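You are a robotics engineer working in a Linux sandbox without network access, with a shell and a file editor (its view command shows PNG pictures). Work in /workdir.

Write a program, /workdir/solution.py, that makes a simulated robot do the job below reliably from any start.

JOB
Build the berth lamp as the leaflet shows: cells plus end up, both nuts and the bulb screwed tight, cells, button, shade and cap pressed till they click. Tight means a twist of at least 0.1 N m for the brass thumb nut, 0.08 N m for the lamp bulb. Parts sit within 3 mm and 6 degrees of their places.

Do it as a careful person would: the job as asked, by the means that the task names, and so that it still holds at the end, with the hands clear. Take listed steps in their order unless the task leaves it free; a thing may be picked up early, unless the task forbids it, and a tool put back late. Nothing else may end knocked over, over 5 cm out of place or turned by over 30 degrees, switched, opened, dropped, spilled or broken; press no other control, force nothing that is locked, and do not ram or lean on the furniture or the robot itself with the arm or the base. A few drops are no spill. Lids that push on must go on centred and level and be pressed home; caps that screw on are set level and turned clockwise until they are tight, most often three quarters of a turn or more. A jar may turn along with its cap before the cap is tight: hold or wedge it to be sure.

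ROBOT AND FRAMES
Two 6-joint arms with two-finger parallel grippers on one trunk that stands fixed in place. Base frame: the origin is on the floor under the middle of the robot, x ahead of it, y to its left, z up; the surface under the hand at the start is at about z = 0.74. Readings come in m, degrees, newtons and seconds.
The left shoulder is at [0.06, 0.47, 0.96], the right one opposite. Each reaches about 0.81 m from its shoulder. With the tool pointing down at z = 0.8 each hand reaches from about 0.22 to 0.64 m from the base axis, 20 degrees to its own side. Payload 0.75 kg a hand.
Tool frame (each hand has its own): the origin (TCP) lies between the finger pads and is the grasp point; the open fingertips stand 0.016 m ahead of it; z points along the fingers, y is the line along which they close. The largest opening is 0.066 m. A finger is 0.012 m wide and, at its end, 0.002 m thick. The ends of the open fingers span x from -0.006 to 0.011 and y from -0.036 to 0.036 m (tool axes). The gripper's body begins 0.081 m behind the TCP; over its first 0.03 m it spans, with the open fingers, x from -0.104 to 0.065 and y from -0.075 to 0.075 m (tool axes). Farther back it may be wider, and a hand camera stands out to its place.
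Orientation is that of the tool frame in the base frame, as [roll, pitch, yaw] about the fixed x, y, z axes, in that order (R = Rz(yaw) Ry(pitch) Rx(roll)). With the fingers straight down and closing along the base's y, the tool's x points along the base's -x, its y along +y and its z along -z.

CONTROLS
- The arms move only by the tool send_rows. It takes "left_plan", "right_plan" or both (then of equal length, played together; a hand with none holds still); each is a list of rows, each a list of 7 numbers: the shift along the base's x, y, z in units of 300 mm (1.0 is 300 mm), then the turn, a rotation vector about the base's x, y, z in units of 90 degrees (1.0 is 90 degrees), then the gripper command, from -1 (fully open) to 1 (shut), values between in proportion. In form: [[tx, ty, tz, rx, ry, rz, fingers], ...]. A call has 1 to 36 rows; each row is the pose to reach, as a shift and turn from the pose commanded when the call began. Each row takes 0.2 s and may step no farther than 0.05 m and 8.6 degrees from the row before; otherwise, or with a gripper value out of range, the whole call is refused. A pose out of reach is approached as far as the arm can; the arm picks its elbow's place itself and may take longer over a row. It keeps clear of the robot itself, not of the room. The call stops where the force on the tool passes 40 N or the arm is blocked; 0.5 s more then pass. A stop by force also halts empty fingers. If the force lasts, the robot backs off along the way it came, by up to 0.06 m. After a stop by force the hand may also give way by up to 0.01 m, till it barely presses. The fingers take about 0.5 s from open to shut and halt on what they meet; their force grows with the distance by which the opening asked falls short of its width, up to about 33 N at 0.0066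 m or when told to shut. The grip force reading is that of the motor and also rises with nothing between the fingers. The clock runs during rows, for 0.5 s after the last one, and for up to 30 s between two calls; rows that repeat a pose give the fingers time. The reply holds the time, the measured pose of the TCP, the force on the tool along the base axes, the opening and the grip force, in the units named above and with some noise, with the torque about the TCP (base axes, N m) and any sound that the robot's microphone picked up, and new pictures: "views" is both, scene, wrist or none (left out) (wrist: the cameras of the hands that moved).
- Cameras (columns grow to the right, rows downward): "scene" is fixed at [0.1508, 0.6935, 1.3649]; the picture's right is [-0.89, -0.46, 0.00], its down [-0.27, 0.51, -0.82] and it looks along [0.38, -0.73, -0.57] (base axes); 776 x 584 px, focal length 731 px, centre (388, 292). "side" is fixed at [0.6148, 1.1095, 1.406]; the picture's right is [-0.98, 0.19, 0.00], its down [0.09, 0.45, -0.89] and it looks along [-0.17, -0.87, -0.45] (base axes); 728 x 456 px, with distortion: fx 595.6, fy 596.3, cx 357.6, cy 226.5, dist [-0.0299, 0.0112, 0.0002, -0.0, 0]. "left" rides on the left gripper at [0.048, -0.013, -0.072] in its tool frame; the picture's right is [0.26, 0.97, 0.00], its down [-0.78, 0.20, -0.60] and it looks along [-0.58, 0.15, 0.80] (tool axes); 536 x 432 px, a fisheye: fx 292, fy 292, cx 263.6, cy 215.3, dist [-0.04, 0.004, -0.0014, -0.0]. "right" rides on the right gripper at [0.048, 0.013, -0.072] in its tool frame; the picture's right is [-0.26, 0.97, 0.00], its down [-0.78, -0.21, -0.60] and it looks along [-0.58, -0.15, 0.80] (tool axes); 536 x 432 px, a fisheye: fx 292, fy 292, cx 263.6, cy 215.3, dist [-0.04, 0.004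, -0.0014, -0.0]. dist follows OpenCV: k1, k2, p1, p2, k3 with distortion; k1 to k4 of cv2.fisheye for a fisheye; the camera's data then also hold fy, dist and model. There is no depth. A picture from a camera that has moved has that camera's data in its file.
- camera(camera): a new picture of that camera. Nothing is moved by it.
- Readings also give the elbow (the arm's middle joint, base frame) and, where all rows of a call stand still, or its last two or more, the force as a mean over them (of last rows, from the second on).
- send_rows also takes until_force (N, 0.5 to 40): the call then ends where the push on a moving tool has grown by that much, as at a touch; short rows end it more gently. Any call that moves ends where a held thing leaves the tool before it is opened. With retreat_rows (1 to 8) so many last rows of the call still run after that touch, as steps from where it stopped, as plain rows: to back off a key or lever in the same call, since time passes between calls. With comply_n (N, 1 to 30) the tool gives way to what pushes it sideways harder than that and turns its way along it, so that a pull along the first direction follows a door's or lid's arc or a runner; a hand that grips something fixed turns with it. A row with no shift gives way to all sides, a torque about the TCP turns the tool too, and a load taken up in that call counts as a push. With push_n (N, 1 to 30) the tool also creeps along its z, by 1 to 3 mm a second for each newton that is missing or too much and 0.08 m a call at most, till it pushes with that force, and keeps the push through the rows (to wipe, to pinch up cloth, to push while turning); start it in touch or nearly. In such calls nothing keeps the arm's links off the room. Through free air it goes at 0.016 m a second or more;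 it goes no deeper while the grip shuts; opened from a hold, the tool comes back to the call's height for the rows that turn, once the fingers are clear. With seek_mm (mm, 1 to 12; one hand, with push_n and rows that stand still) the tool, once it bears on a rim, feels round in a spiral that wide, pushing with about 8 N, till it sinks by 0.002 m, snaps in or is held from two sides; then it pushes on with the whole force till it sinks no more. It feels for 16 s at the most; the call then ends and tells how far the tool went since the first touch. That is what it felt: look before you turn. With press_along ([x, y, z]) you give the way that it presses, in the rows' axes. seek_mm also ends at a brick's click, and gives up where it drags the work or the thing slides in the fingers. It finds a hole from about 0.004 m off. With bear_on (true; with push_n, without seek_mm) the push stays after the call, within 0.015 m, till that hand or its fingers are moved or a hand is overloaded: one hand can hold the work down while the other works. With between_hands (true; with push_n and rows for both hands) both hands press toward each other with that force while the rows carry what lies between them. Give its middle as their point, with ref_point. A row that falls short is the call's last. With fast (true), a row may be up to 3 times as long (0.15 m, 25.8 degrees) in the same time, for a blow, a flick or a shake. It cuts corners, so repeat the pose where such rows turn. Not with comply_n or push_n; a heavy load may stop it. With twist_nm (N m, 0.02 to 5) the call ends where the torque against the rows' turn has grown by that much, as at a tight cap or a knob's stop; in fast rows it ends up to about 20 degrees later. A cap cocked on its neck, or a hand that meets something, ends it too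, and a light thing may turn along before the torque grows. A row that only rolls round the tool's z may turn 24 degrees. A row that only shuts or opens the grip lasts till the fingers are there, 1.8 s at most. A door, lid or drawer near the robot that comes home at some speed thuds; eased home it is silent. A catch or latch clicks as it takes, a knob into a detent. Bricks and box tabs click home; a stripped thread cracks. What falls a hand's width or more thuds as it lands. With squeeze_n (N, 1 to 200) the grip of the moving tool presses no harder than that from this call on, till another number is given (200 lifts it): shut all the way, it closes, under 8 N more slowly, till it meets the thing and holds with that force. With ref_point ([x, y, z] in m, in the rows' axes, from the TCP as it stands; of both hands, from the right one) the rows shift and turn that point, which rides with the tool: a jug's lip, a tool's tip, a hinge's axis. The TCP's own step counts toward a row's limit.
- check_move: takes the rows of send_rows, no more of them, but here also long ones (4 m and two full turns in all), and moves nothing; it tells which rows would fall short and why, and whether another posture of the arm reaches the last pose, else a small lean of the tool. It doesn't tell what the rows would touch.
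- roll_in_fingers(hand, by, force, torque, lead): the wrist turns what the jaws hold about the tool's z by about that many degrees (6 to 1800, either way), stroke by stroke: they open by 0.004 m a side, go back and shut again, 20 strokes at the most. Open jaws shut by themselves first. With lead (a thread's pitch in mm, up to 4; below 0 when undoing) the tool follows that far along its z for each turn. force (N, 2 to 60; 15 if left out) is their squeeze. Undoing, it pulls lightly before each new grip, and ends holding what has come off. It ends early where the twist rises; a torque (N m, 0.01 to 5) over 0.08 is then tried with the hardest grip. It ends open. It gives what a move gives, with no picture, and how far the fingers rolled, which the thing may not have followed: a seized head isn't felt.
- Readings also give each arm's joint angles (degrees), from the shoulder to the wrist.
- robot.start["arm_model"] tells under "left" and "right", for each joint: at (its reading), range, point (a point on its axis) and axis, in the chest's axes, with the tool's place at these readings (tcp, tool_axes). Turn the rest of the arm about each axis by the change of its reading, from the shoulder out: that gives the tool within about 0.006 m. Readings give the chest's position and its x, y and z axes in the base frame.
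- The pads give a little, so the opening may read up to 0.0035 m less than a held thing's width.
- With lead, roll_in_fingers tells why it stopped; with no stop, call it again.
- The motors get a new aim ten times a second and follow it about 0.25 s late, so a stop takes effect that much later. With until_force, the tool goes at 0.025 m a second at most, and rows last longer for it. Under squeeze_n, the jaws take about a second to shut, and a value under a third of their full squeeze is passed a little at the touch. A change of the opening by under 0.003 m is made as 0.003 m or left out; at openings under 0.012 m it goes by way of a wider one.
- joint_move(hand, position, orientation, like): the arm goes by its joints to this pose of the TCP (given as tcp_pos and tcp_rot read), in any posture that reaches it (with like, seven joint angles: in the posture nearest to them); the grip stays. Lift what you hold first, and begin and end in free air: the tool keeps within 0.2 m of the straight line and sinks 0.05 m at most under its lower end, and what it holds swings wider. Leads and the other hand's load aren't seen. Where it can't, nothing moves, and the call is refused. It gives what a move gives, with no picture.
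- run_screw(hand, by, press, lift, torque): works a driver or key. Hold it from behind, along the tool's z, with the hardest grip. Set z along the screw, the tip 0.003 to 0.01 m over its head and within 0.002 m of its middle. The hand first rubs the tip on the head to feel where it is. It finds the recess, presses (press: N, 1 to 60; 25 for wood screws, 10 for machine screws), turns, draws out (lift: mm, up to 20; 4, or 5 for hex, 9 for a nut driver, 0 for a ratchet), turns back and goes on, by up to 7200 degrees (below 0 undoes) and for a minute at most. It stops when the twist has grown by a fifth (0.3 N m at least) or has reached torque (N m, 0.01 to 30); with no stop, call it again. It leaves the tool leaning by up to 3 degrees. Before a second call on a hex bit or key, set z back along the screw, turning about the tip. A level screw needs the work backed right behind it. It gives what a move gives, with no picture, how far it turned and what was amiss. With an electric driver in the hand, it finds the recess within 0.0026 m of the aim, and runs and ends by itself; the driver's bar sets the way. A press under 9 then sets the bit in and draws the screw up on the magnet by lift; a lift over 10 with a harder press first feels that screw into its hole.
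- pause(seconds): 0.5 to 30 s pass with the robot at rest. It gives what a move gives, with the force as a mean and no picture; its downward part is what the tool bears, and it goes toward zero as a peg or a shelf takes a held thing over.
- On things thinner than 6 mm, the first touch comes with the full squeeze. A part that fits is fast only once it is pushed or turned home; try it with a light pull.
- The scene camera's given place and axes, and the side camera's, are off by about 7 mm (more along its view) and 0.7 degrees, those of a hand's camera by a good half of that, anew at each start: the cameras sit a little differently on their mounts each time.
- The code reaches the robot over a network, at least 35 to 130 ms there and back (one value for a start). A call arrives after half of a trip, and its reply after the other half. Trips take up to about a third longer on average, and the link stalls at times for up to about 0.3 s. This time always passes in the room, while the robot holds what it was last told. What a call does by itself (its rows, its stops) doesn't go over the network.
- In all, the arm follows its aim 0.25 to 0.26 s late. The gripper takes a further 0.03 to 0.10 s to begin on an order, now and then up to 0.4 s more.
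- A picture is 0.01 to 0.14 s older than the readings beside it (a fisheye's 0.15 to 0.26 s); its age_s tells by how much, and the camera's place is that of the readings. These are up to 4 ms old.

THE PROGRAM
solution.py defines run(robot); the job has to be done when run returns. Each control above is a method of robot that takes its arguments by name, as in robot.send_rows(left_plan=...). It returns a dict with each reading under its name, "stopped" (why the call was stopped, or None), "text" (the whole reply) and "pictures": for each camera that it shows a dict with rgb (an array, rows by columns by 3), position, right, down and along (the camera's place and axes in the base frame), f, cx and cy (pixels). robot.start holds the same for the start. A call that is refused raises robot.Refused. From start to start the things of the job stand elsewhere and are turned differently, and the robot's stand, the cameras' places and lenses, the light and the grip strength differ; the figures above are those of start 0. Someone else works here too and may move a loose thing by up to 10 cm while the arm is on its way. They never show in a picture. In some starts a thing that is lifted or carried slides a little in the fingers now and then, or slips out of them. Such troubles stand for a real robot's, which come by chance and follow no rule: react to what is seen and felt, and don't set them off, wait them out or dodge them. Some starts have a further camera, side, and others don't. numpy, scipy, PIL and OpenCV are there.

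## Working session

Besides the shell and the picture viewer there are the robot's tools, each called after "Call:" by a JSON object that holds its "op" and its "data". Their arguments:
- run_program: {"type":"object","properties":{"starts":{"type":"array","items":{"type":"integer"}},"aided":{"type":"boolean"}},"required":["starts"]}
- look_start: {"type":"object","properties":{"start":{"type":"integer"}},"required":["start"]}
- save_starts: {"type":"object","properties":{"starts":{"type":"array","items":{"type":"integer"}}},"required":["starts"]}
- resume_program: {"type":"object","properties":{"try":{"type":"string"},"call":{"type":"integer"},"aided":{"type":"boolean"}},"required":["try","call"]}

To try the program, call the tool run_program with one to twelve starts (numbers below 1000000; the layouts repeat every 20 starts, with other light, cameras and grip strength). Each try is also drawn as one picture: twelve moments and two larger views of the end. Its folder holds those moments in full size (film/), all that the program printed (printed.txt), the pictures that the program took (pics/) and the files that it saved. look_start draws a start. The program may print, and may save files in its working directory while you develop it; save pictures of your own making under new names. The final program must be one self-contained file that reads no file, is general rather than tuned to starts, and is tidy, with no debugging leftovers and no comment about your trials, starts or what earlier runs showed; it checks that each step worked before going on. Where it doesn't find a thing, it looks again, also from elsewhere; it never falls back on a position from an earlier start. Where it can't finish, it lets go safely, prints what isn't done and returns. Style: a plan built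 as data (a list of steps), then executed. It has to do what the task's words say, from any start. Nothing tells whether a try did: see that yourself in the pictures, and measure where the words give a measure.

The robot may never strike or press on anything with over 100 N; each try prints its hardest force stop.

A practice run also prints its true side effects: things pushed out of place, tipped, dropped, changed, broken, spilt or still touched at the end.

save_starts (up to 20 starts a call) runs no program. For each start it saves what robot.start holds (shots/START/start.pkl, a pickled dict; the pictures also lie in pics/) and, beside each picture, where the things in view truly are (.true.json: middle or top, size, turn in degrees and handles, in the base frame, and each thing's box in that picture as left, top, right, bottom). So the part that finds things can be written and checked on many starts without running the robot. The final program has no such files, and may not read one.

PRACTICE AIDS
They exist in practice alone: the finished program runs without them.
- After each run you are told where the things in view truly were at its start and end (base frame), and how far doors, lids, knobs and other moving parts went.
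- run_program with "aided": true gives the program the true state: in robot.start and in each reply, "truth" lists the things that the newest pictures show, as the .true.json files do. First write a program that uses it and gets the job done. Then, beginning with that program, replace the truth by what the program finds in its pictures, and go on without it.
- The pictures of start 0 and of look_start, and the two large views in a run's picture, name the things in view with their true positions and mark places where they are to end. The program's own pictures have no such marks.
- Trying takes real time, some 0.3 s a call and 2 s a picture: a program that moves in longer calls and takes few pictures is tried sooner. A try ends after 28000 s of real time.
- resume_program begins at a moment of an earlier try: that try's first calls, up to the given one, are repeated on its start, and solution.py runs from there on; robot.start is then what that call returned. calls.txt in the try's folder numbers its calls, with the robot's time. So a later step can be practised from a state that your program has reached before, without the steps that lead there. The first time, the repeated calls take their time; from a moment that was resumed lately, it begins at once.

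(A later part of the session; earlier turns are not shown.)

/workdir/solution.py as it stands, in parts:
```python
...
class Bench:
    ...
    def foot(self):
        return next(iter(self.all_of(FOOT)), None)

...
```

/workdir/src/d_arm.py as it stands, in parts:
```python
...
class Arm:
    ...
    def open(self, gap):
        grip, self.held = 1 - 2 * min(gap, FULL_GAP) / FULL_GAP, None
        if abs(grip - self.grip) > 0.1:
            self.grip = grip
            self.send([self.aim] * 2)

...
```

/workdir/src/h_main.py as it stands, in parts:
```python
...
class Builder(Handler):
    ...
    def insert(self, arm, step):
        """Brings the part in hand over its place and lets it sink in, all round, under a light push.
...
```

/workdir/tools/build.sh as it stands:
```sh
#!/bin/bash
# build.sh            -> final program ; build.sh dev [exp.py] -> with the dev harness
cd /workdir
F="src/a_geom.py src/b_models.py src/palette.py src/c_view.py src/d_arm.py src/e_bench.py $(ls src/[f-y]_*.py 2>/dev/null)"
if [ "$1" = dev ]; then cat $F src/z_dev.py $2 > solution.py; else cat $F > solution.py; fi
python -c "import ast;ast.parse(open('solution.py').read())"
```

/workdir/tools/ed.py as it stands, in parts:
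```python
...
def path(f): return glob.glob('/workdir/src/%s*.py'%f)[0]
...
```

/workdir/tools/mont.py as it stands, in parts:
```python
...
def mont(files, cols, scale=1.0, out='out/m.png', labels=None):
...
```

```bash
cd /workdir; sed -n '1,3p;95,110p' runs/033_start107/calls.txt | cut -c1-250; ls runs/033_start107/pics | head -20
```

```text
1 0.1 s camera
2 1.3 s joint_move
3 6.5 s send_rows
95 179.2 s send_rows
96 179.3 s camera
97 181.2 s send_rows
98 183.0 s send_rows
99 184.0 s send_rows
100 185.2 s send_rows
101 186.8 s send_rows
102 188.5 s send_rows
103 192.2 s send_rows
104 193.4 s send_rows
105 193.5 s camera
106 198.3 s send_rows
107 199.5 s send_rows
108 199.6 s camera
109 201.2 s send_rows
110 203.0 s send_rows
000_left.json
000_left.png
000_right.json
000_right.png
000_scene.json
000_scene.png
000_side.json
000_side.png
001_scene.json
001_scene.png
009_left.json
009_left.png
011_left.json
011_left.png
013_right.json
013_right.png
015_right.json
015_right.png
018_left.json
018_left.png
```

```bash
cd /workdir; cat tools/mont.py; sed -n '120,179p' src/z_dev.py; python - <<'E'
import glob,os
for r in ('107','109'):
    t={}
    for l in open(f'runs/033_start{r}/calls.txt'):
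        a=l.split(); t[int(a[0])]=(a[1],a[3])
    fs=sorted(glob.glob(f'runs/033_start{r}/pics/*.png'),key=lambda f:int(os.path.basename(f).split('_')[0]))
    print(r,[(os.path.basename(f)[:-4],t.get(int(os.path.basename(f).split('_')[0]),('',))[0]) for f in fs if (r=='107' and int(os.path.basename(f).split('_')[0])<520) or (r=='109' and 760<int(os.path.basename(f).split('_')[0])<1080)])
E
```

```text
import sys, numpy as np, cv2
def mont(files, cols, scale=1.0, out='out/m.png', labels=None):
    ims=[]
    for i,f in enumerate(files):
        im=cv2.imread(f) if isinstance(f,str) else f
        if im is None: continue
        im=cv2.resize(im,None,fx=scale,fy=scale,interpolation=cv2.INTER_AREA if scale<1 else cv2.INTER_CUBIC)
        t=labels[i] if labels else (f[-40:] if isinstance(f,str) else str(i))
        cv2.putText(im,t,(3,14),0,0.45,(0,255,255),1)
        ims.append(im)
    h=max(i.shape[0] for i in ims); w=max(i.shape[1] for i in ims)
    rows=(len(ims)+cols-1)//cols
    M=np.zeros((rows*h,cols*w,3),np.uint8)
    for k,i in enumerate(ims):
        M[k//cols*h:k//cols*h+i.shape[0],k%cols*w:k%cols*w+i.shape[1]]=i
    cv2.imwrite(out,M)
if __name__=='__main__':
    mont(sys.argv[4:],int(sys.argv[2]),float(sys.argv[3]),sys.argv[1])

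def wrap_method(cls, name, after=None, before=None):
    f = getattr(cls, name)
    def g(s, *a, **k):
        b = before(s, *a, **k) if before else None
        r = f(s, *a, **k)
        if after: after(s, r, b, *a, **k)
        return r
    setattr(cls, name, g)
def wrap_steps(cls, name, each):
    f = getattr(cls, name)
    def g(s, *a, **k):
        for r in f(s, *a, **k):
            each(s, r, *a, **k); yield r
    setattr(cls, name, g)
short = lambda step: step.kind.name[-3:]
wrap_method(Handler, 'best_move', lambda s, r, b, part, *a: note('plan', part.kind.name, part.middle / MM, 'tilt %.0f' % (part.tilt / DEG), r[3].side, 'cost %.1f lean %.0f' % (r[0], lean_of(r[2]) / DEG)))
wrap_method(Handler, 'stage', before=lambda s, part: note('stage', part.kind.name))
wrap_method(Handler, 'set_down', before=lambda s, arm: note('set down', arm.held.kind.name))
wrap_method(Handler, 'survey', lambda s, r, b, p: note('survey', p / MM, 'missing', [k.name for k in s.missing()]))
wrap_method(Handler, 'inspect', lambda s, r, b, p: note('inspect', p.kind.name, r, p.middle / MM, 'tilt %.0f' % (p.tilt / DEG), 'moved', (p.middle - b) / MM), lambda s, p: p.middle)
wrap_method(Handler, 'lamp_place', lambda s, r, b: note('lamp place', r / MM))
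wrap_method(Handler, 'fetch_foot', lambda s, r, b: (say('foot', s.foot.place / MM, true_foot()), checkpoint(s, 'foot')))
wrap_method(Arm, 'land', lambda s, r, b, T, point, *a: note('   landed', (apply(s.tool, point) - apply(T, point)) / MM))
wrap_method(Arm, 'shut_on', lambda s, r, b, w, name, *a: show(s, 'shut on ' + name))
wrap_method(Bench, 'fit_load', lambda s, r, b, v, h, shift, angle: note('   load', shift, 'share %.2f' % r[0].share, r[0].hits, 'moved', difference(r[1], v.arm.in_hand) / U))
wrap_method(Builder, 'watch', lambda s, r, b, arm: note('   watched', apply(inverse(s.foot.pose), arm.held.place) / MM, 'tilt %.1f' % (arm.held.tilt / DEG), truth_of(arm.held.kind.name[-3:])[-3:]))
wrap_steps(Arm, 'comb', lambda s, r, point, middle, *a: note('      comb', (apply(s.tool, point) - middle) / MM))
wrap_steps(Arm, 'twist', lambda s, r, angle, pace, *a: note('      tq%d %.2f gap %.1f' % (round(pace / DEG), r, s.gap / MM), s.tool[:3, 3] / MM, s.reply.get('heard') or ''))
wrap_method(Builder, 'sink', lambda s, r, b, arm, step, f: note('   sunk', step.name, apply(inverse(s.site(step)), arm.held.place) / MM))
wrap_method(Builder, 'take', lambda s, r, b, step: checkpoint(s, 'taken ' + step.name))
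wrap_method(Arm, 'push', lambda s, r, b, force, point: show(s, 'push %.0f' % norm(force)))
wrap_method(Builder, 'measure', lambda s, r, b, arm, step, part, rise: note('   measured', step.name, r, '%.1f share %.2f' % (s.height(step, part) / MM, FITS[-1]['share']), truth_of(short(step))[-3:], true_foot()))
wrap_method(Builder, 'tighten', lambda s, r, b, arm, step, part: say('   twist %.2f' % r))
wrap_method(Builder, 'mount', lambda s, r, b, step: (say(step.name, '%.1f' % (s.height(step, s.placed[step.name]) / MM), *truth_of(short(step))[-1:]), checkpoint(s, 'done ' + step.name)))
_init = Failed.__init__
def failed(s, text): note('FAILED', text); print('[%d]' % REC.n, end=' '); _init(s, text)
Failed.__init__ = failed

_run = run
def run(robot):
    global REC
    REC = Recorder(robot); t0 = time.process_time()
    try:
        (globals().get('experiment') or _run)(REC)
    except Exception:
        print(traceback.format_exc()[-900:]); note(traceback.format_exc())
    finally:
        pickle.dump(REC.log, open('log.pkl', 'wb')); dump(FITS, 'fits.pkl'); dump(MOVES, 'moves.pkl'); dump(LOOKS, 'looks.pkl'); note('cpu', time.process_time() - t0)


def truth_of(name):
    T = true_things(); f = [t for t in T if t['name'] == 'lamp foot']
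    if not f: return []
    R = about(2, (f[0]['yaw'] + 90) * DEG); o = np.array(f[0]['centre']) * 1000 + R @ [15, 0, -37]
    return [(*((np.array(t['centre']) * 1000 - o) @ R).round().astype(int).tolist(), t['tilt'], int(t['yaw'])) for t in T if t['name'].endswith(name) and norm((np.array(t['centre']) * 1000 - o)[:2]) < 90]


def true_foot():
    return [(*(np.array(t['centre'][:2]) * 1000).round().astype(int).tolist(), int(t['yaw']) + 90, t['tilt']) for t in true_things() if t['name'] == 'lamp foot']
107 [('000_scene', ''), ('000_left', ''), ('000_right', ''), ('000_side', ''), ('001_scene', '0.1'), ('009_left', '14.3'), ('011_left', '16.0'), ('013_right', '17.4'), ('015_right', '21.9'), ('018_left', '35.7'), ('022_right', '51.2'), ('026_left', '64.7'), ('030_right', '72.1'), ('034_left', '86.0'), ('038_right', '92.4'), ('043_left', '99.1'), ('045_left', '101.5'), ('049_left', '108.4'), ('051_left', '111.6'), ('078_left', '155.5'), ('082_left', '160.7'), ('086_left', '166.4'), ('095_left', '179.2'), ('097_left', '181.2'), ('100_left', '185.2'), ('108_left', '199.6'), ('118_left', '216.9'), ('128_left', '230.1'), ('132_left', '236.5'), ('138_left', '249.8'), ('141_left', '256.4'), ('143_left', '260.9'), ('147_left', '269.7'), ('181_left', '327.2'), ('183_left', '330.1'), ('191_left', '340.4'), ('210_left', '381.5'), ('212_left', '385.6'), ('219_left', '393.6'), ('248_left', '440.7'), ('250_left', '442.4'), ('257_left', '452.3'), ('277_left', '483.3'), ('279_left', '486.3'), ('286_left', '496.0'), ('307_left', '540.1'), ('309_left', '542.3'), ('316_left', '551.5'), ('348_left', '599.6'), ('350_left', '602.4'), ('358_left', '613.2'), ('370_left', '631.0'), ('372_left', '634.6'), ('374_left', '638.3'), ('387_left', '658.4'), ('395_left', '697.9'), ('410_left', '736.2'), ('430_left',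 '775.0'), ('432_left', '778.8'), ('436_left', '787.5'), ('441_left', '792.2'), ('443_left', '795.2'), ('445_left', '798.8'), ('447_left', '800.9'), ('451_left', '806.7'), ('458_left', '815.8'), ('461_left', '820.9'), ('470_left', '843.7'), ('474_left', '857.3'), ('481_left', '873.1'), ('483_left', '882.2'), ('485_left', '888.3'), ('487_left', '893.9'), ('494_left', '917.6'), ('503_left', '952.2'), ('515_left', '987.4'), ('518_right', '996.8')]
109 [('767_left', '1255.8'), ('788_left', '1302.6'), ('810_left', '1343.4'), ('827_right', '1369.3'), ('831_right', '1375.0'), ('839_right', '1387.8'), ('841_right', '1391.0'), ('850_right', '1405.2'), ('853_right', '1410.0'), ('860_right', '1420.9'), ('862_right', '1423.7'), ('864_right', '1426.4'), ('866_right', '1429.2'), ('874_right', '1441.6'), ('892_right', '1466.6'), ('917_right', '1510.5'), ('945_right', '1548.3'), ('961_right', '1569.3'), ('964_right', '1579.7'), ('972_right', '1600.5'), ('974_right', '1604.9'), ('976_right', '1615.2'), ('979_right', '1622.1'), ('985_right', '1641.3'), ('993_right', '1662.1'), ('1007_right', '1705.8'), ('1028_left', '1771.0'), ('1031_left', '1778.9'), ('1033_left', '1782.7'), ('1035_left', '1788.7'), ('1039_right', '1807.2'), ('1042_left', '1815.7'), ('1045_right', '1823.3'), ('1048_left', '1832.2'), ('1051_right', '1838.7'), ('1054_left', '1847.6'), ('1058_right', '1859.7'), ('1061_left', '1869.4'), ('1064_right', '1878.9'), ('1067_left', '1888.2'), ('1069_left', '1893.7'), ('1071_left', '1897.2'), ('1074_right', '1904.9'), ('1079_left', '1926.8')]
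```

```bash
cd /workdir; P=runs/033_start107/pics; python tools/mont.py out/m1.png 4 0.75 $P/128_left.png $P/132_left.png $P/138_left.png $P/141_left.png $P/143_left.png $P/147_left.png $P/181_left.png $P/183_left.png $P/191_left.png $P/210_left.png $P/219_left.png $P/248_left.png $P/277_left.png $P/307_left.png $P/348_left.png $P/358_left.png; python tools/mont.py out/m2.png 4 0.75 $P/370_left.png $P/372_left.png $P/374_left.png $P/387_left.png $P/395_left.png $P/410_left.png $P/430_left.png $P/432_left.png $P/436_left.png $P/441_left.png $P/443_left.png $P/445_left.png $P/451_left.png $P/461_left.png $P/470_left.png $P/481_left.png
```

```text
(no output)
```

View /workdir/out/m1.png

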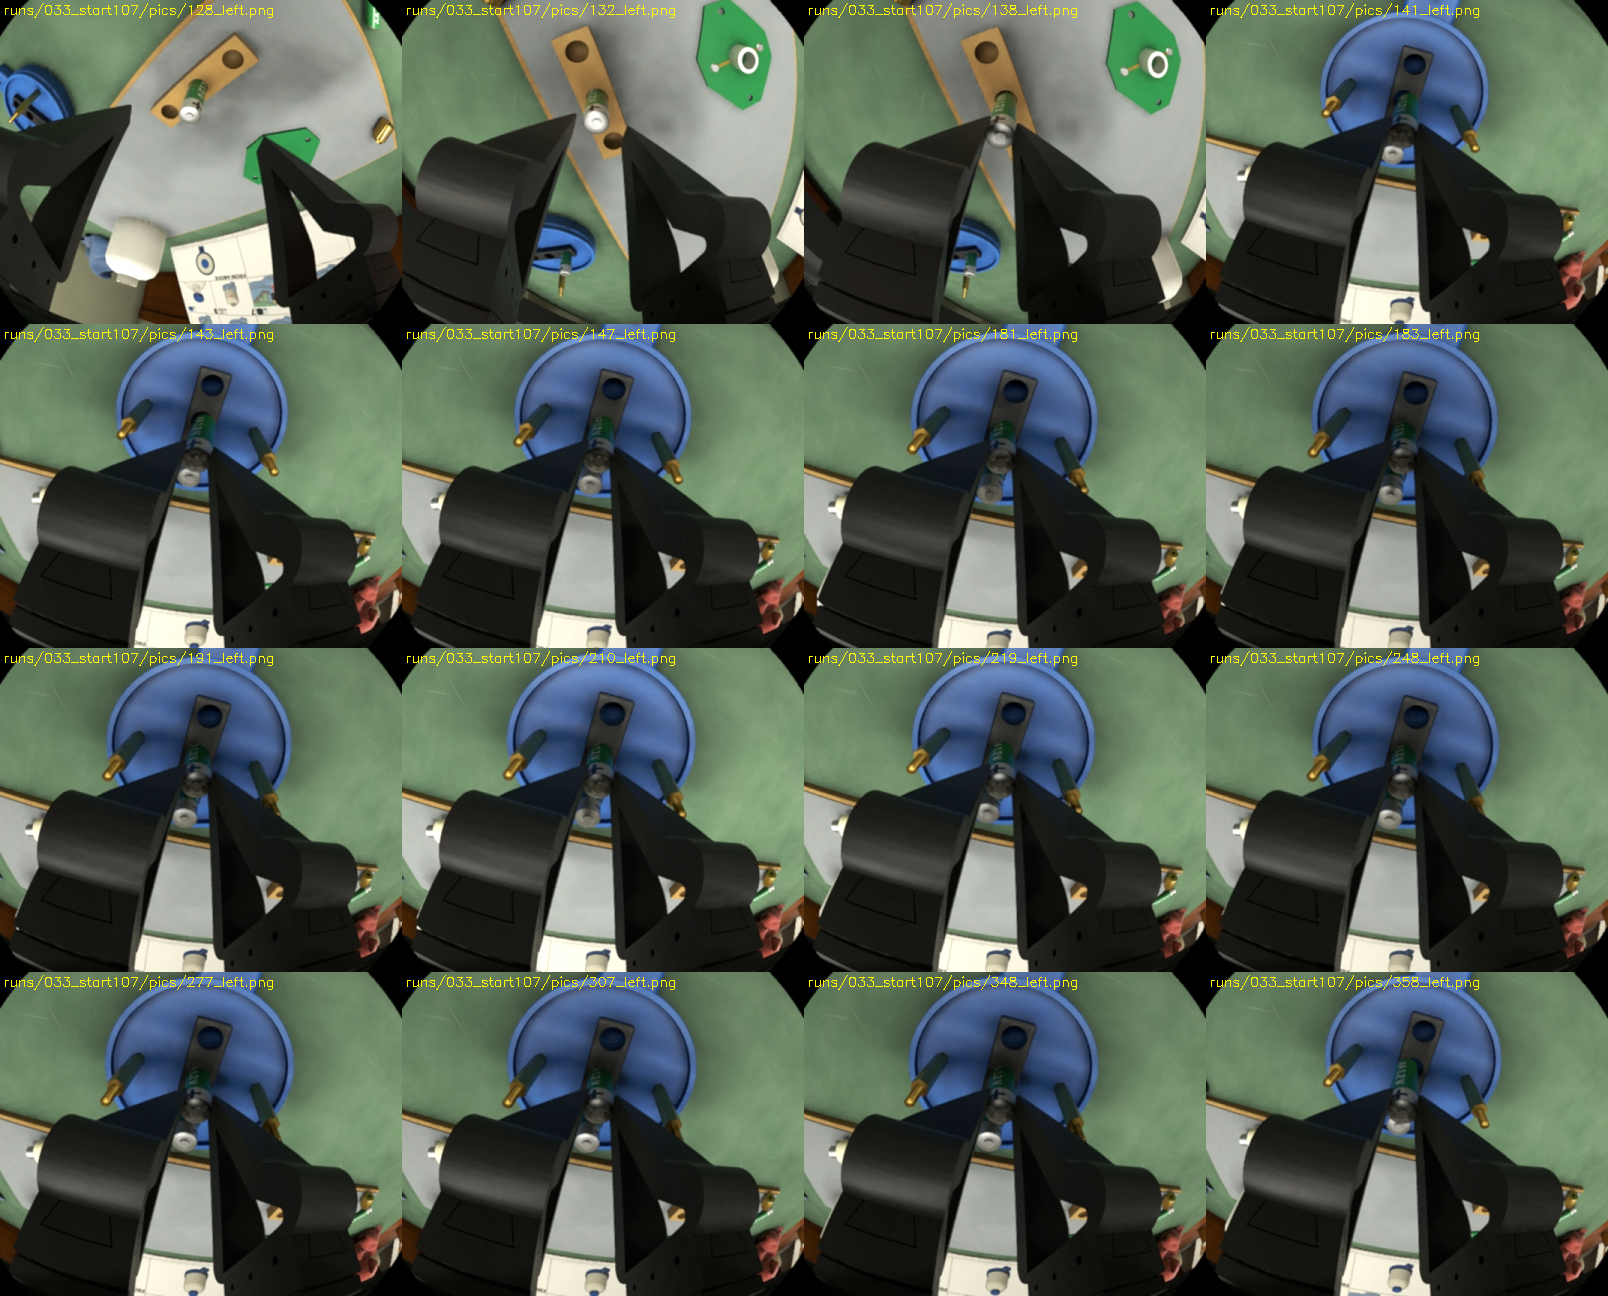

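View /workdir/out/m2.png

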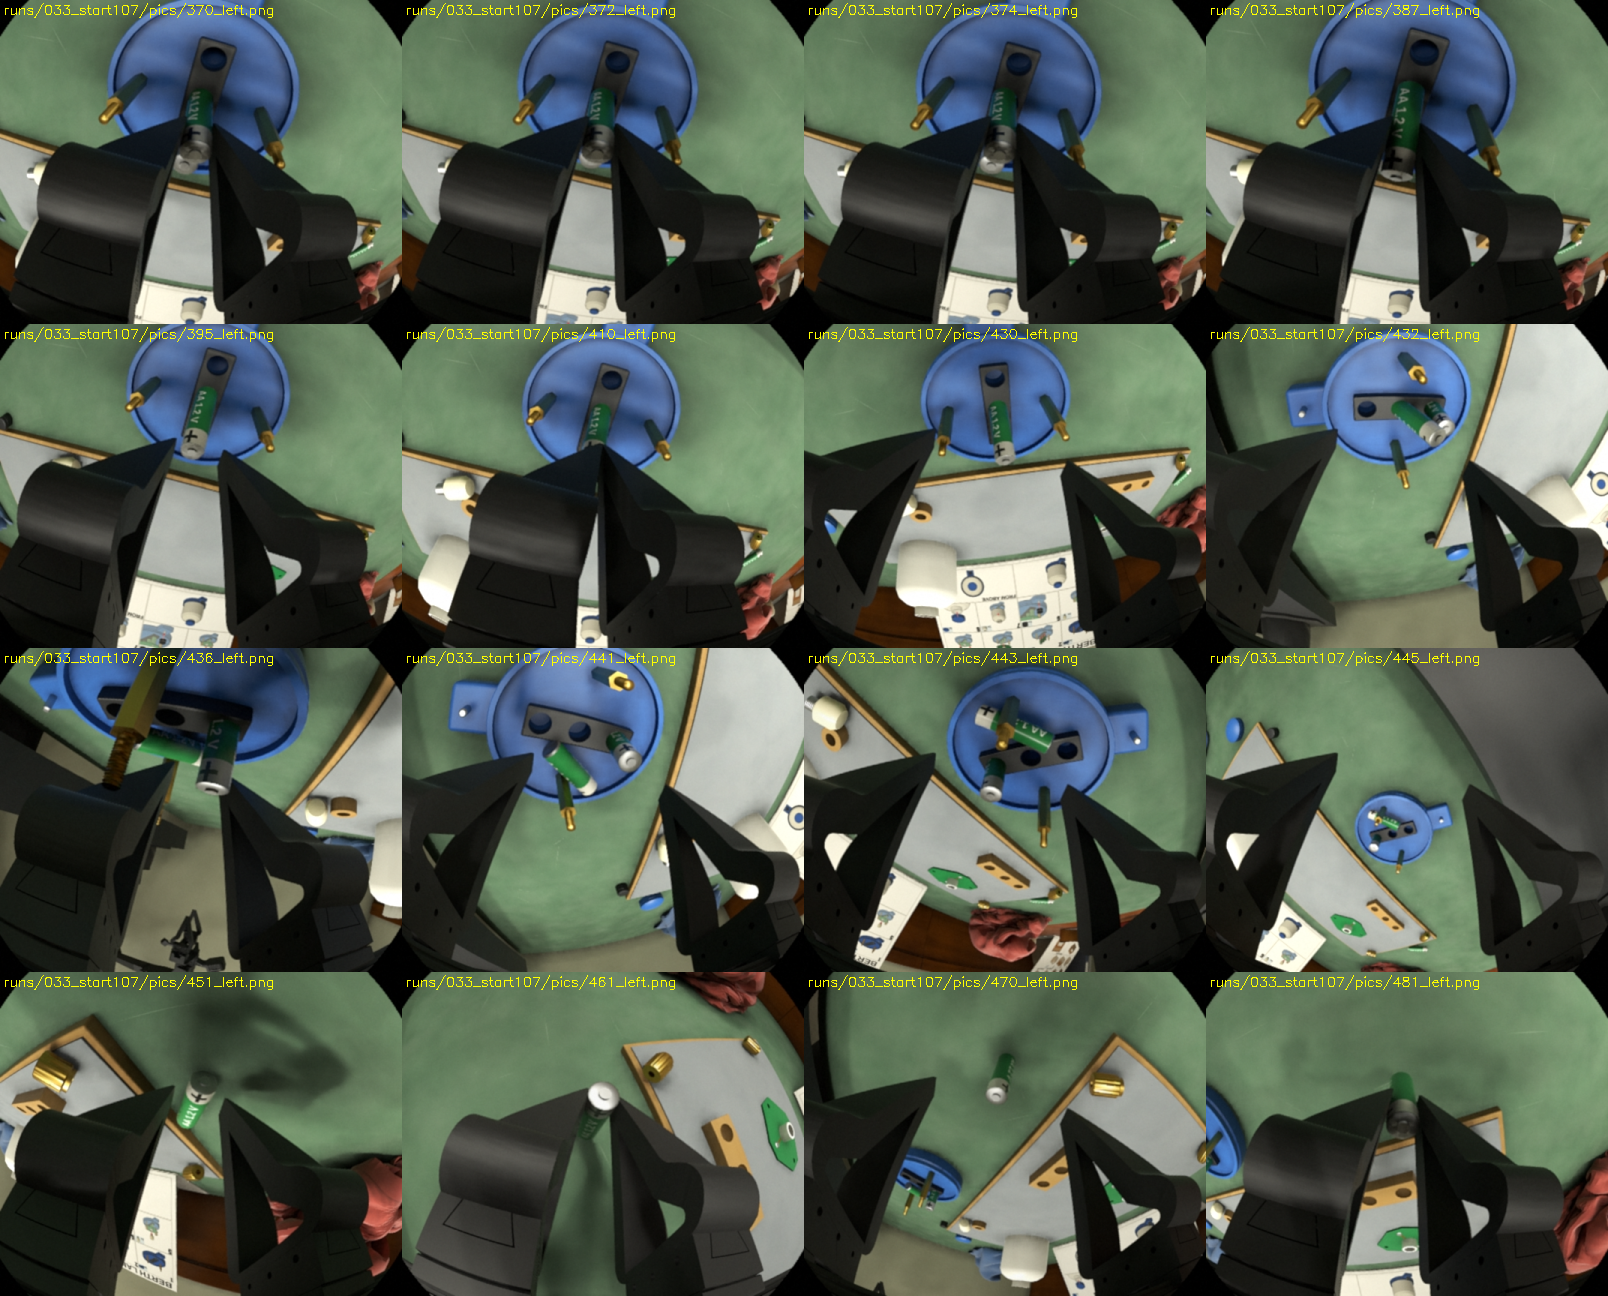

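```bash
cd /workdir; cat > tools/zm.py <<'E'
import sys, cv2, numpy as np
sys.path.insert(0,'/workdir/tools')
from mont import mont
run, side, x0,y0,x1,y1, z, cols, gamma = sys.argv[1], sys.argv[2], *map(int, sys.argv[3:9]), float(sys.argv[9])
ims=[];labels=[]
for n in sys.argv[10:]:
    im=cv2.imread(f'runs/{run}/pics/{int(n):03d}_{side}.png')
    if im is None: continue
    ims.append(np.uint8(255*(im[y0:y1,x0:x1]/255.)**gamma)); labels.append(n)
mont(ims,cols,z,'out/m.png',labels)
E
python tools/zm.py 033_start107 left 215 70 325 230 3 5 0.55 95 97 100 108 138 141 143 147 181 183 191 210 248 277 348; cp out/m.png out/m1.png; P=runs/033_start109/pics; python tools/mont.py out/m2.png 4 0.75 $P/{827,831,839,841,850,853,860,862,864,866,874,892,917,945,961,964}_right.png
```

```text
(no output)
```

View /workdir/out/m1.png

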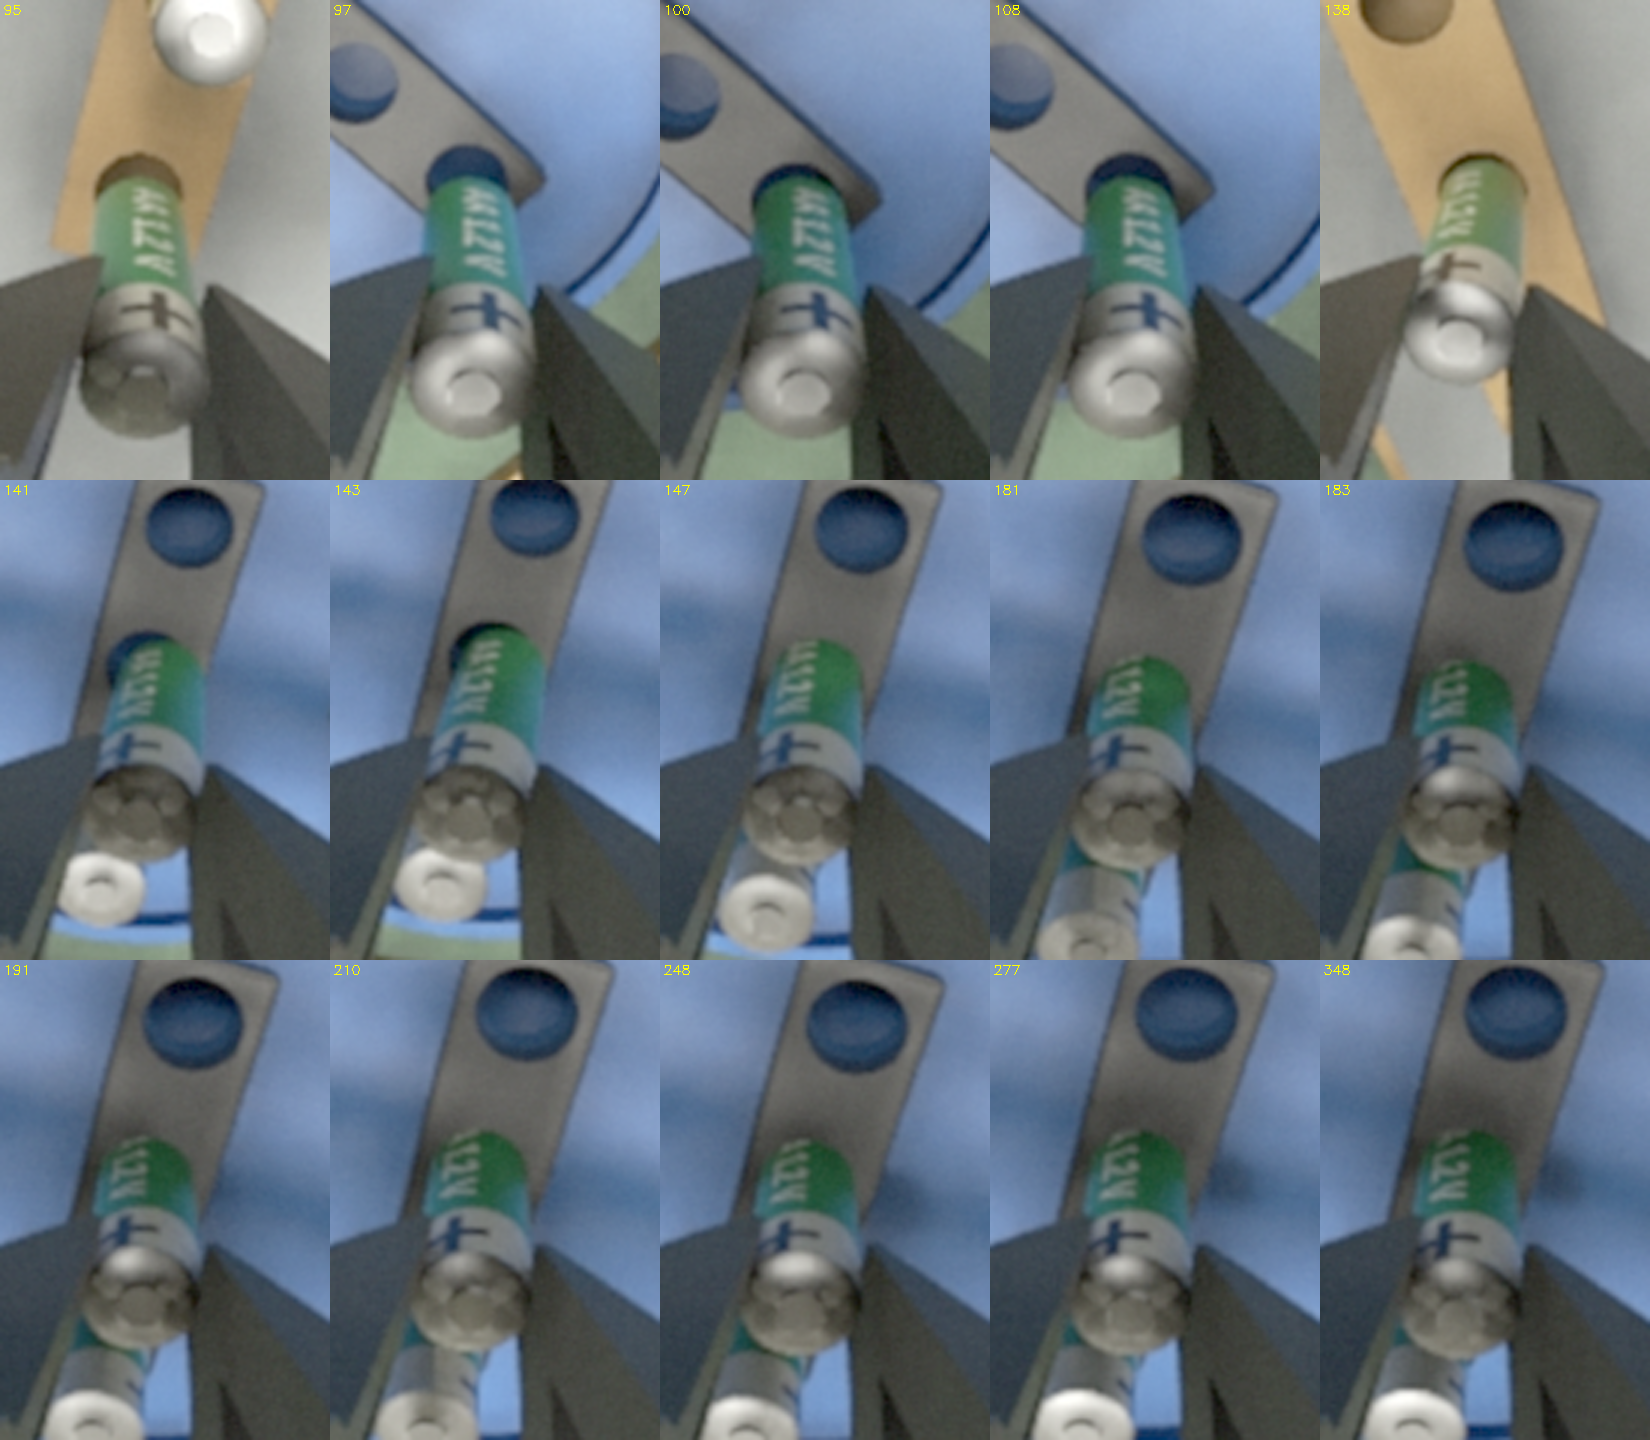

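View /workdir/out/m2.png

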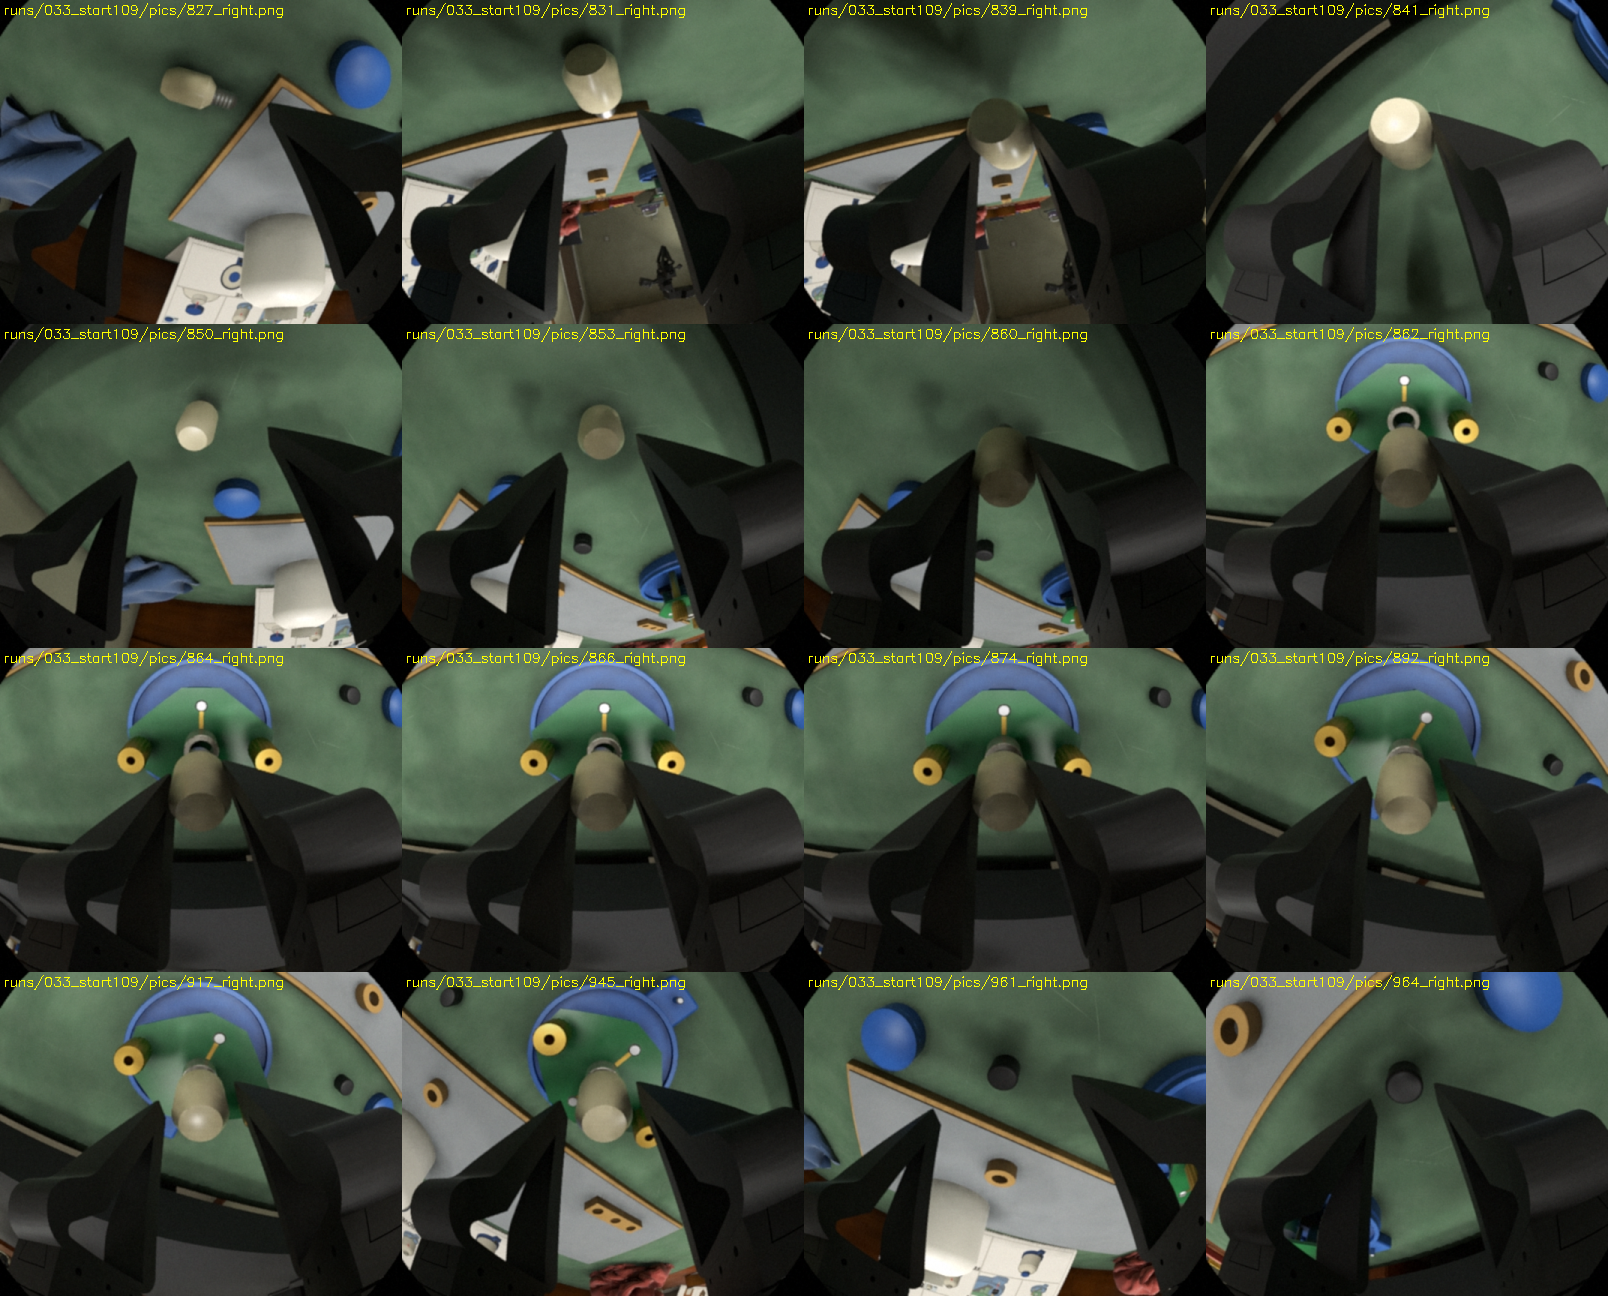

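```bash
cd /workdir; python tools/zm.py 033_start109 right 170 30 370 250 2 4 0.55 961 964 972 974 976 979 985 993 1007 1039; cp out/m.png out/m1.png; sed -n '960,1030p' runs/033_start109/calls.txt | awk '{printf "%s:%s:%s ", $1,$2,substr($4,1,3)}'; cat runs/033_start107/pics/141_left.json
```

```text
960:1568.5:sen 961:1569.3:joi 962:1571.1:sen 963:1572.7:sen 964:1579.7:sen 965:1585.8:sen 966:1587.0:sen 967:1587.0:cam 968:1595.6:sen 969:1596.6:sen 970:1596.7:cam 971:1600.5:sen 972:1600.5:cam 973:1604.8:sen 974:1604.9:cam 975:1610.4:sen 976:1615.2:sen 977:1616.6:sen 978:1616.7:cam 979:1622.1:sen 980:1626.5:sen 981:1626.6:cam 982:1631.0:sen 983:1635.8:sen 984:1636.0:cam 985:1641.3:sen 986:1644.8:sen 987:1644.8:cam 988:1648.8:sen 989:1652.4:sen 990:1652.5:cam 991:1656.2:sen 992:1662.1:sen 993:1662.1:cam 994:1668.6:sen 995:1674.5:sen 996:1674.5:cam 997:1680.8:sen 998:1684.8:sen 999:1684.9:cam 1000:1689.1:sen 1001:1692.6:sen 1002:1692.7:cam 1003:1696.7:sen 1004:1702.8:sen 1005:1702.8:cam 1006:1705.8:sen 1007:1705.8:cam 1008:1712.1:sen 1009:1712.2:cam 1010:1716.8:sen 1011:1721.0:sen 1012:1721.1:cam 1013:1723.2:sen 1014:1724.7:sen 1015:1729.0:sen 1016:1733.2:sen 1017:1733.3:cam 1018:1738.2:sen 1019:1743.1:sen 1020:1743.2:cam 1021:1748.5:sen 1022:1752.6:sen 1023:1752.7:cam 1024:1757.1:sen 1025:1762.0:sen 1026:1762.0:cam 1027:1767.6:sen 1028:1771.0:sen 1029:1771.1:cam 1030:1775.2:sen {"position": [0.2899, 0.0036, 0.9039], "right": [-0.2682, 0.9623, -0.0454], "down": [0.7726, 0.243, 0.5866], "along": [0.5755, 0.1223, -0.8086], "f": 292.0, "cx": 263.6, "cy": 215.3, "fy": 292.0, "dist": [-0.04, 0.004, -0.0014, -0.0], "model": "fisheye", "age_s": 0.203}
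```

View /workdir/out/m1.png

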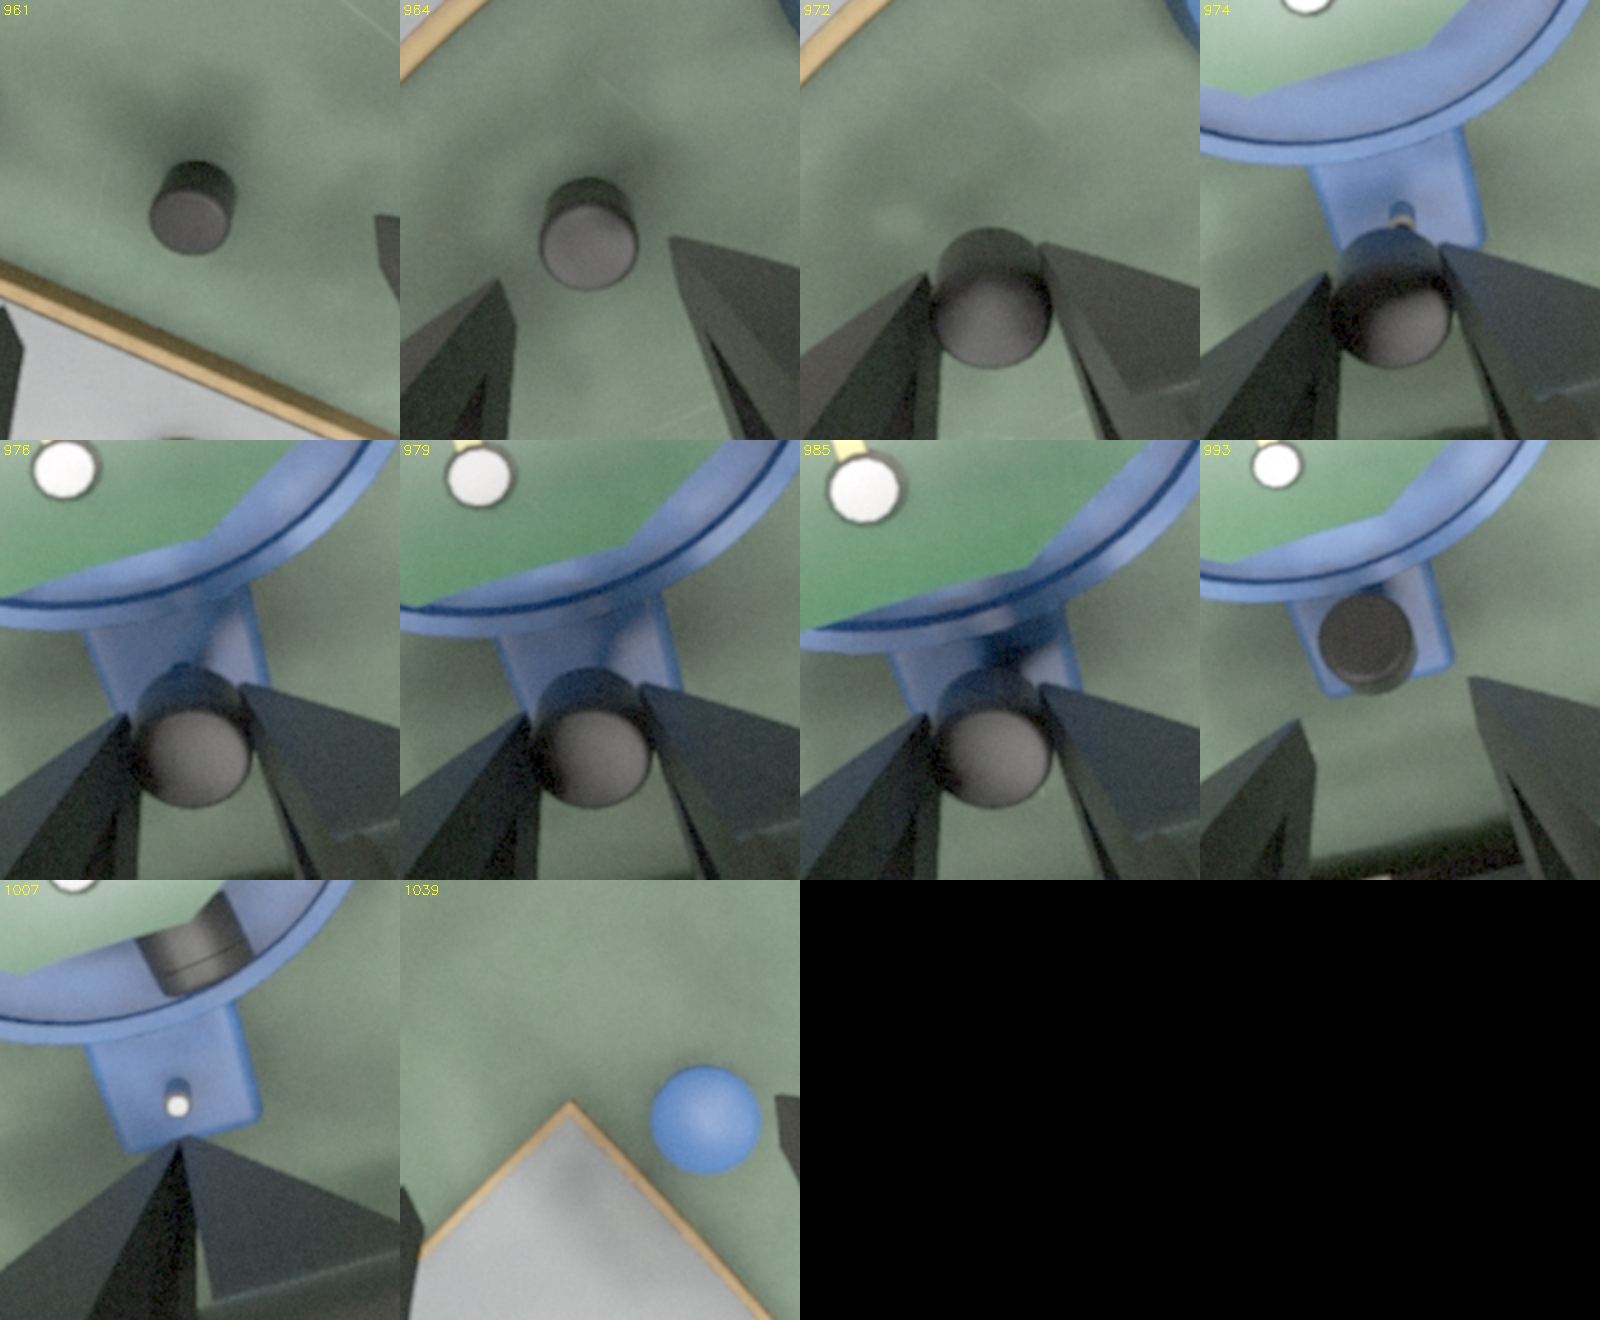

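```bash
cd /workdir; mkdir -p out/src_bak_033; cp src/* out/src_bak_033/; cp solution.py out/solution_033.py
cat > exp/e19.py <<'E'


TRIES = 2
PLAN = PLAN[:8]
E
tools/build.sh dev exp/e19.py
```

```text
(no output)
```

Call:
{"op": "run_program", "data": {"starts": [107,109], "aided": true}}

```text
start 107: the program ran to its end; ended at 1415 s after 853 calls; force stops 0; side effects: none; picture: runs/034_start107/film.png
truly, at the start (base frame, m): contact plate middle [0.593, 0.19, 0.76], turned -78.0 degrees; green cell middle [0.499, 0.356, 0.747], turned -34.0 degrees; green cell middle [0.473, 0.19, 0.78], turned -90.0 degrees; green cell middle [0.473, 0.154, 0.78], turned -90.0 degrees; brass thumb nut middle [0.44, 0.298, 0.761], turned 23.0 degrees; brass thumb nut middle [0.621, 0.31, 0.761], turned -55.0 degrees; lamp bulb middle [0.451, -0.117, 0.764], turned -72.0 degrees; dimmer button middle [0.413, -0.227, 0.748], turned 52.0 degrees; lamp shade middle [0.617, -0.142, 0.815], turned 18.0 degrees; shade cap middle [0.491, -0.311, 0.75], turned 147.0 degrees; lamp foot middle [0.533, 0.03, 0.789], turned -90.0 degrees; lamp parts board middle [0.553, 0.03, 0.753], turned -90.0 degrees
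truly, at the end (base frame, m): contact plate middle [0.341, 0.019, 0.808], turned -94.0 degrees; green cell middle [0.315, 0.022, 0.773], turned -104.0 degrees; green cell middle [0.341, 0.02, 0.773], turned -21.0 degrees; green cell middle [0.367, 0.018, 0.773], turned -63.0 degrees; brass thumb nut middle [0.344, 0.06, 0.814], turned 173.0 degrees; brass thumb nut middle [0.338, -0.02, 0.814], turned -46.0 degrees; lamp bulb middle [0.341, 0.019, 0.831], turned 22.0 degrees; dimmer button middle [0.264, 0.026, 0.766], turned -126.0 degrees; lamp shade middle [0.617, -0.142, 0.815], turned 18.0 degrees; shade cap middle [0.491, -0.311, 0.75], turned 147.0 degrees; red t-shirt middle [0.676, 0.487, 0.783], its own corners (two of the hem, then the upper outer ends) [[0.77, 0.496, 0.743], [0.666, 0.468, 0.742], [0.757, 0.616, 0.752], [0.745, 0.428, 0.741]], the middle of its top edge [0.566, 0.52, 0.745], 12% lying open
[55 110s] foot [333.41  13.27 740.01] [(328, 21, 0, 0)]
[91 165s] far cell 8.0 (26, 1, 33, 0, -59)
[136 232s] middle cell 8.0 (26, 0, 33, 0, -59)
[207 356s] near cell 8.0 (26, 0, 33, 0, -59)
[236 397s] contact plate 58.8 (1, -1, 68, 0, -90)
[451 736s]    twist 0.21
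[454 741s] left nut 61.6 (0, 40, 74, 0, 176)
[663 1075s]    twist 0.24
[666 1080s] right nut 61.6 (1, -40, 74, 0, -44)
[811 1331s]    twist 0.23
[814 1336s] bulb 4.8 (0, -1, 91, 0, 21)
[852 1407s] button 17.5 (-77, 1, 26, 0, -126)
The lamp is built.

start 109: the program ran to its end; ended at 1577 s after 965 calls; force stops 0; side effects: none; picture: runs/034_start109/film.png
truly, at the start (base frame, m): contact plate middle [0.593, 0.19, 0.76], turned -78.0 degrees; green cell middle [0.494, 0.28, 0.759], turned -89.0 degrees; green cell middle [0.473, 0.19, 0.78], turned -90.0 degrees; green cell middle [0.448, 0.126, 0.759], turned 79.0 degrees; brass thumb nut middle [0.504, 0.237, 0.761], turned -88.0 degrees; brass thumb nut middle [0.623, 0.317, 0.761], turned -103.0 degrees; lamp bulb middle [0.466, -0.313, 0.752], turned 100.0 degrees; dimmer button middle [0.379, -0.136, 0.748], turned 141.0 degrees; lamp shade middle [0.598, -0.12, 0.815], turned -90.0 degrees; shade cap middle [0.387, -0.221, 0.75], turned 175.0 degrees; lamp foot middle [0.533, 0.03, 0.789], turned -90.0 degrees; lamp parts board middle [0.553, 0.03, 0.753], turned -90.0 degrees
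truly, at the end (base frame, m): contact plate middle [0.33, 0.014, 0.808], turned -94.0 degrees; green cell middle [0.303, 0.017, 0.773], turned 102.0 degrees; green cell middle [0.355, 0.014, 0.773], turned -162.0 degrees; green cell middle [0.329, 0.015, 0.773], turned 51.0 degrees; brass thumb nut middle [0.332, 0.055, 0.814], turned 155.0 degrees; brass thumb nut middle [0.327, -0.025, 0.814], turned -172.0 degrees; lamp bulb middle [0.33, 0.014, 0.831], turned -84.0 degrees; dimmer button middle [0.253, 0.02, 0.766], turned 169.0 degrees; lamp shade middle [0.598, -0.12, 0.815], turned -90.0 degrees; shade cap middle [0.387, -0.221, 0.75], turned 175.0 degrees
[92 202s] foot [337.04  25.29 740.  ] [(317, 15, 0, 0)]
[126 252s] far cell 8.0 (25, 0, 33, 1, -159)
[202 370s] middle cell 8.0 (0, 1, 33, 1, 54)
[271 482s] near cell 8.0 (0, 0, 33, 0, 54)
[303 525s] contact plate 58.8 (1, -1, 68, 0, -91)
[529 880s]    twist 0.25
[532 885s] left nut 61.6 (0, 40, 74, 0, 157)
[775 1263s]    twist 0.24
[778 1268s] right nut 61.6 (0, -40, 74, 0, -172)
[909 1484s]    twist 0.30
[912 1488s] bulb 4.8 (0, 0, 91, 0, -84)
[963 1568s] button 17.5 (-76, 0, 26, 0, 169)
The lamp is built.
```

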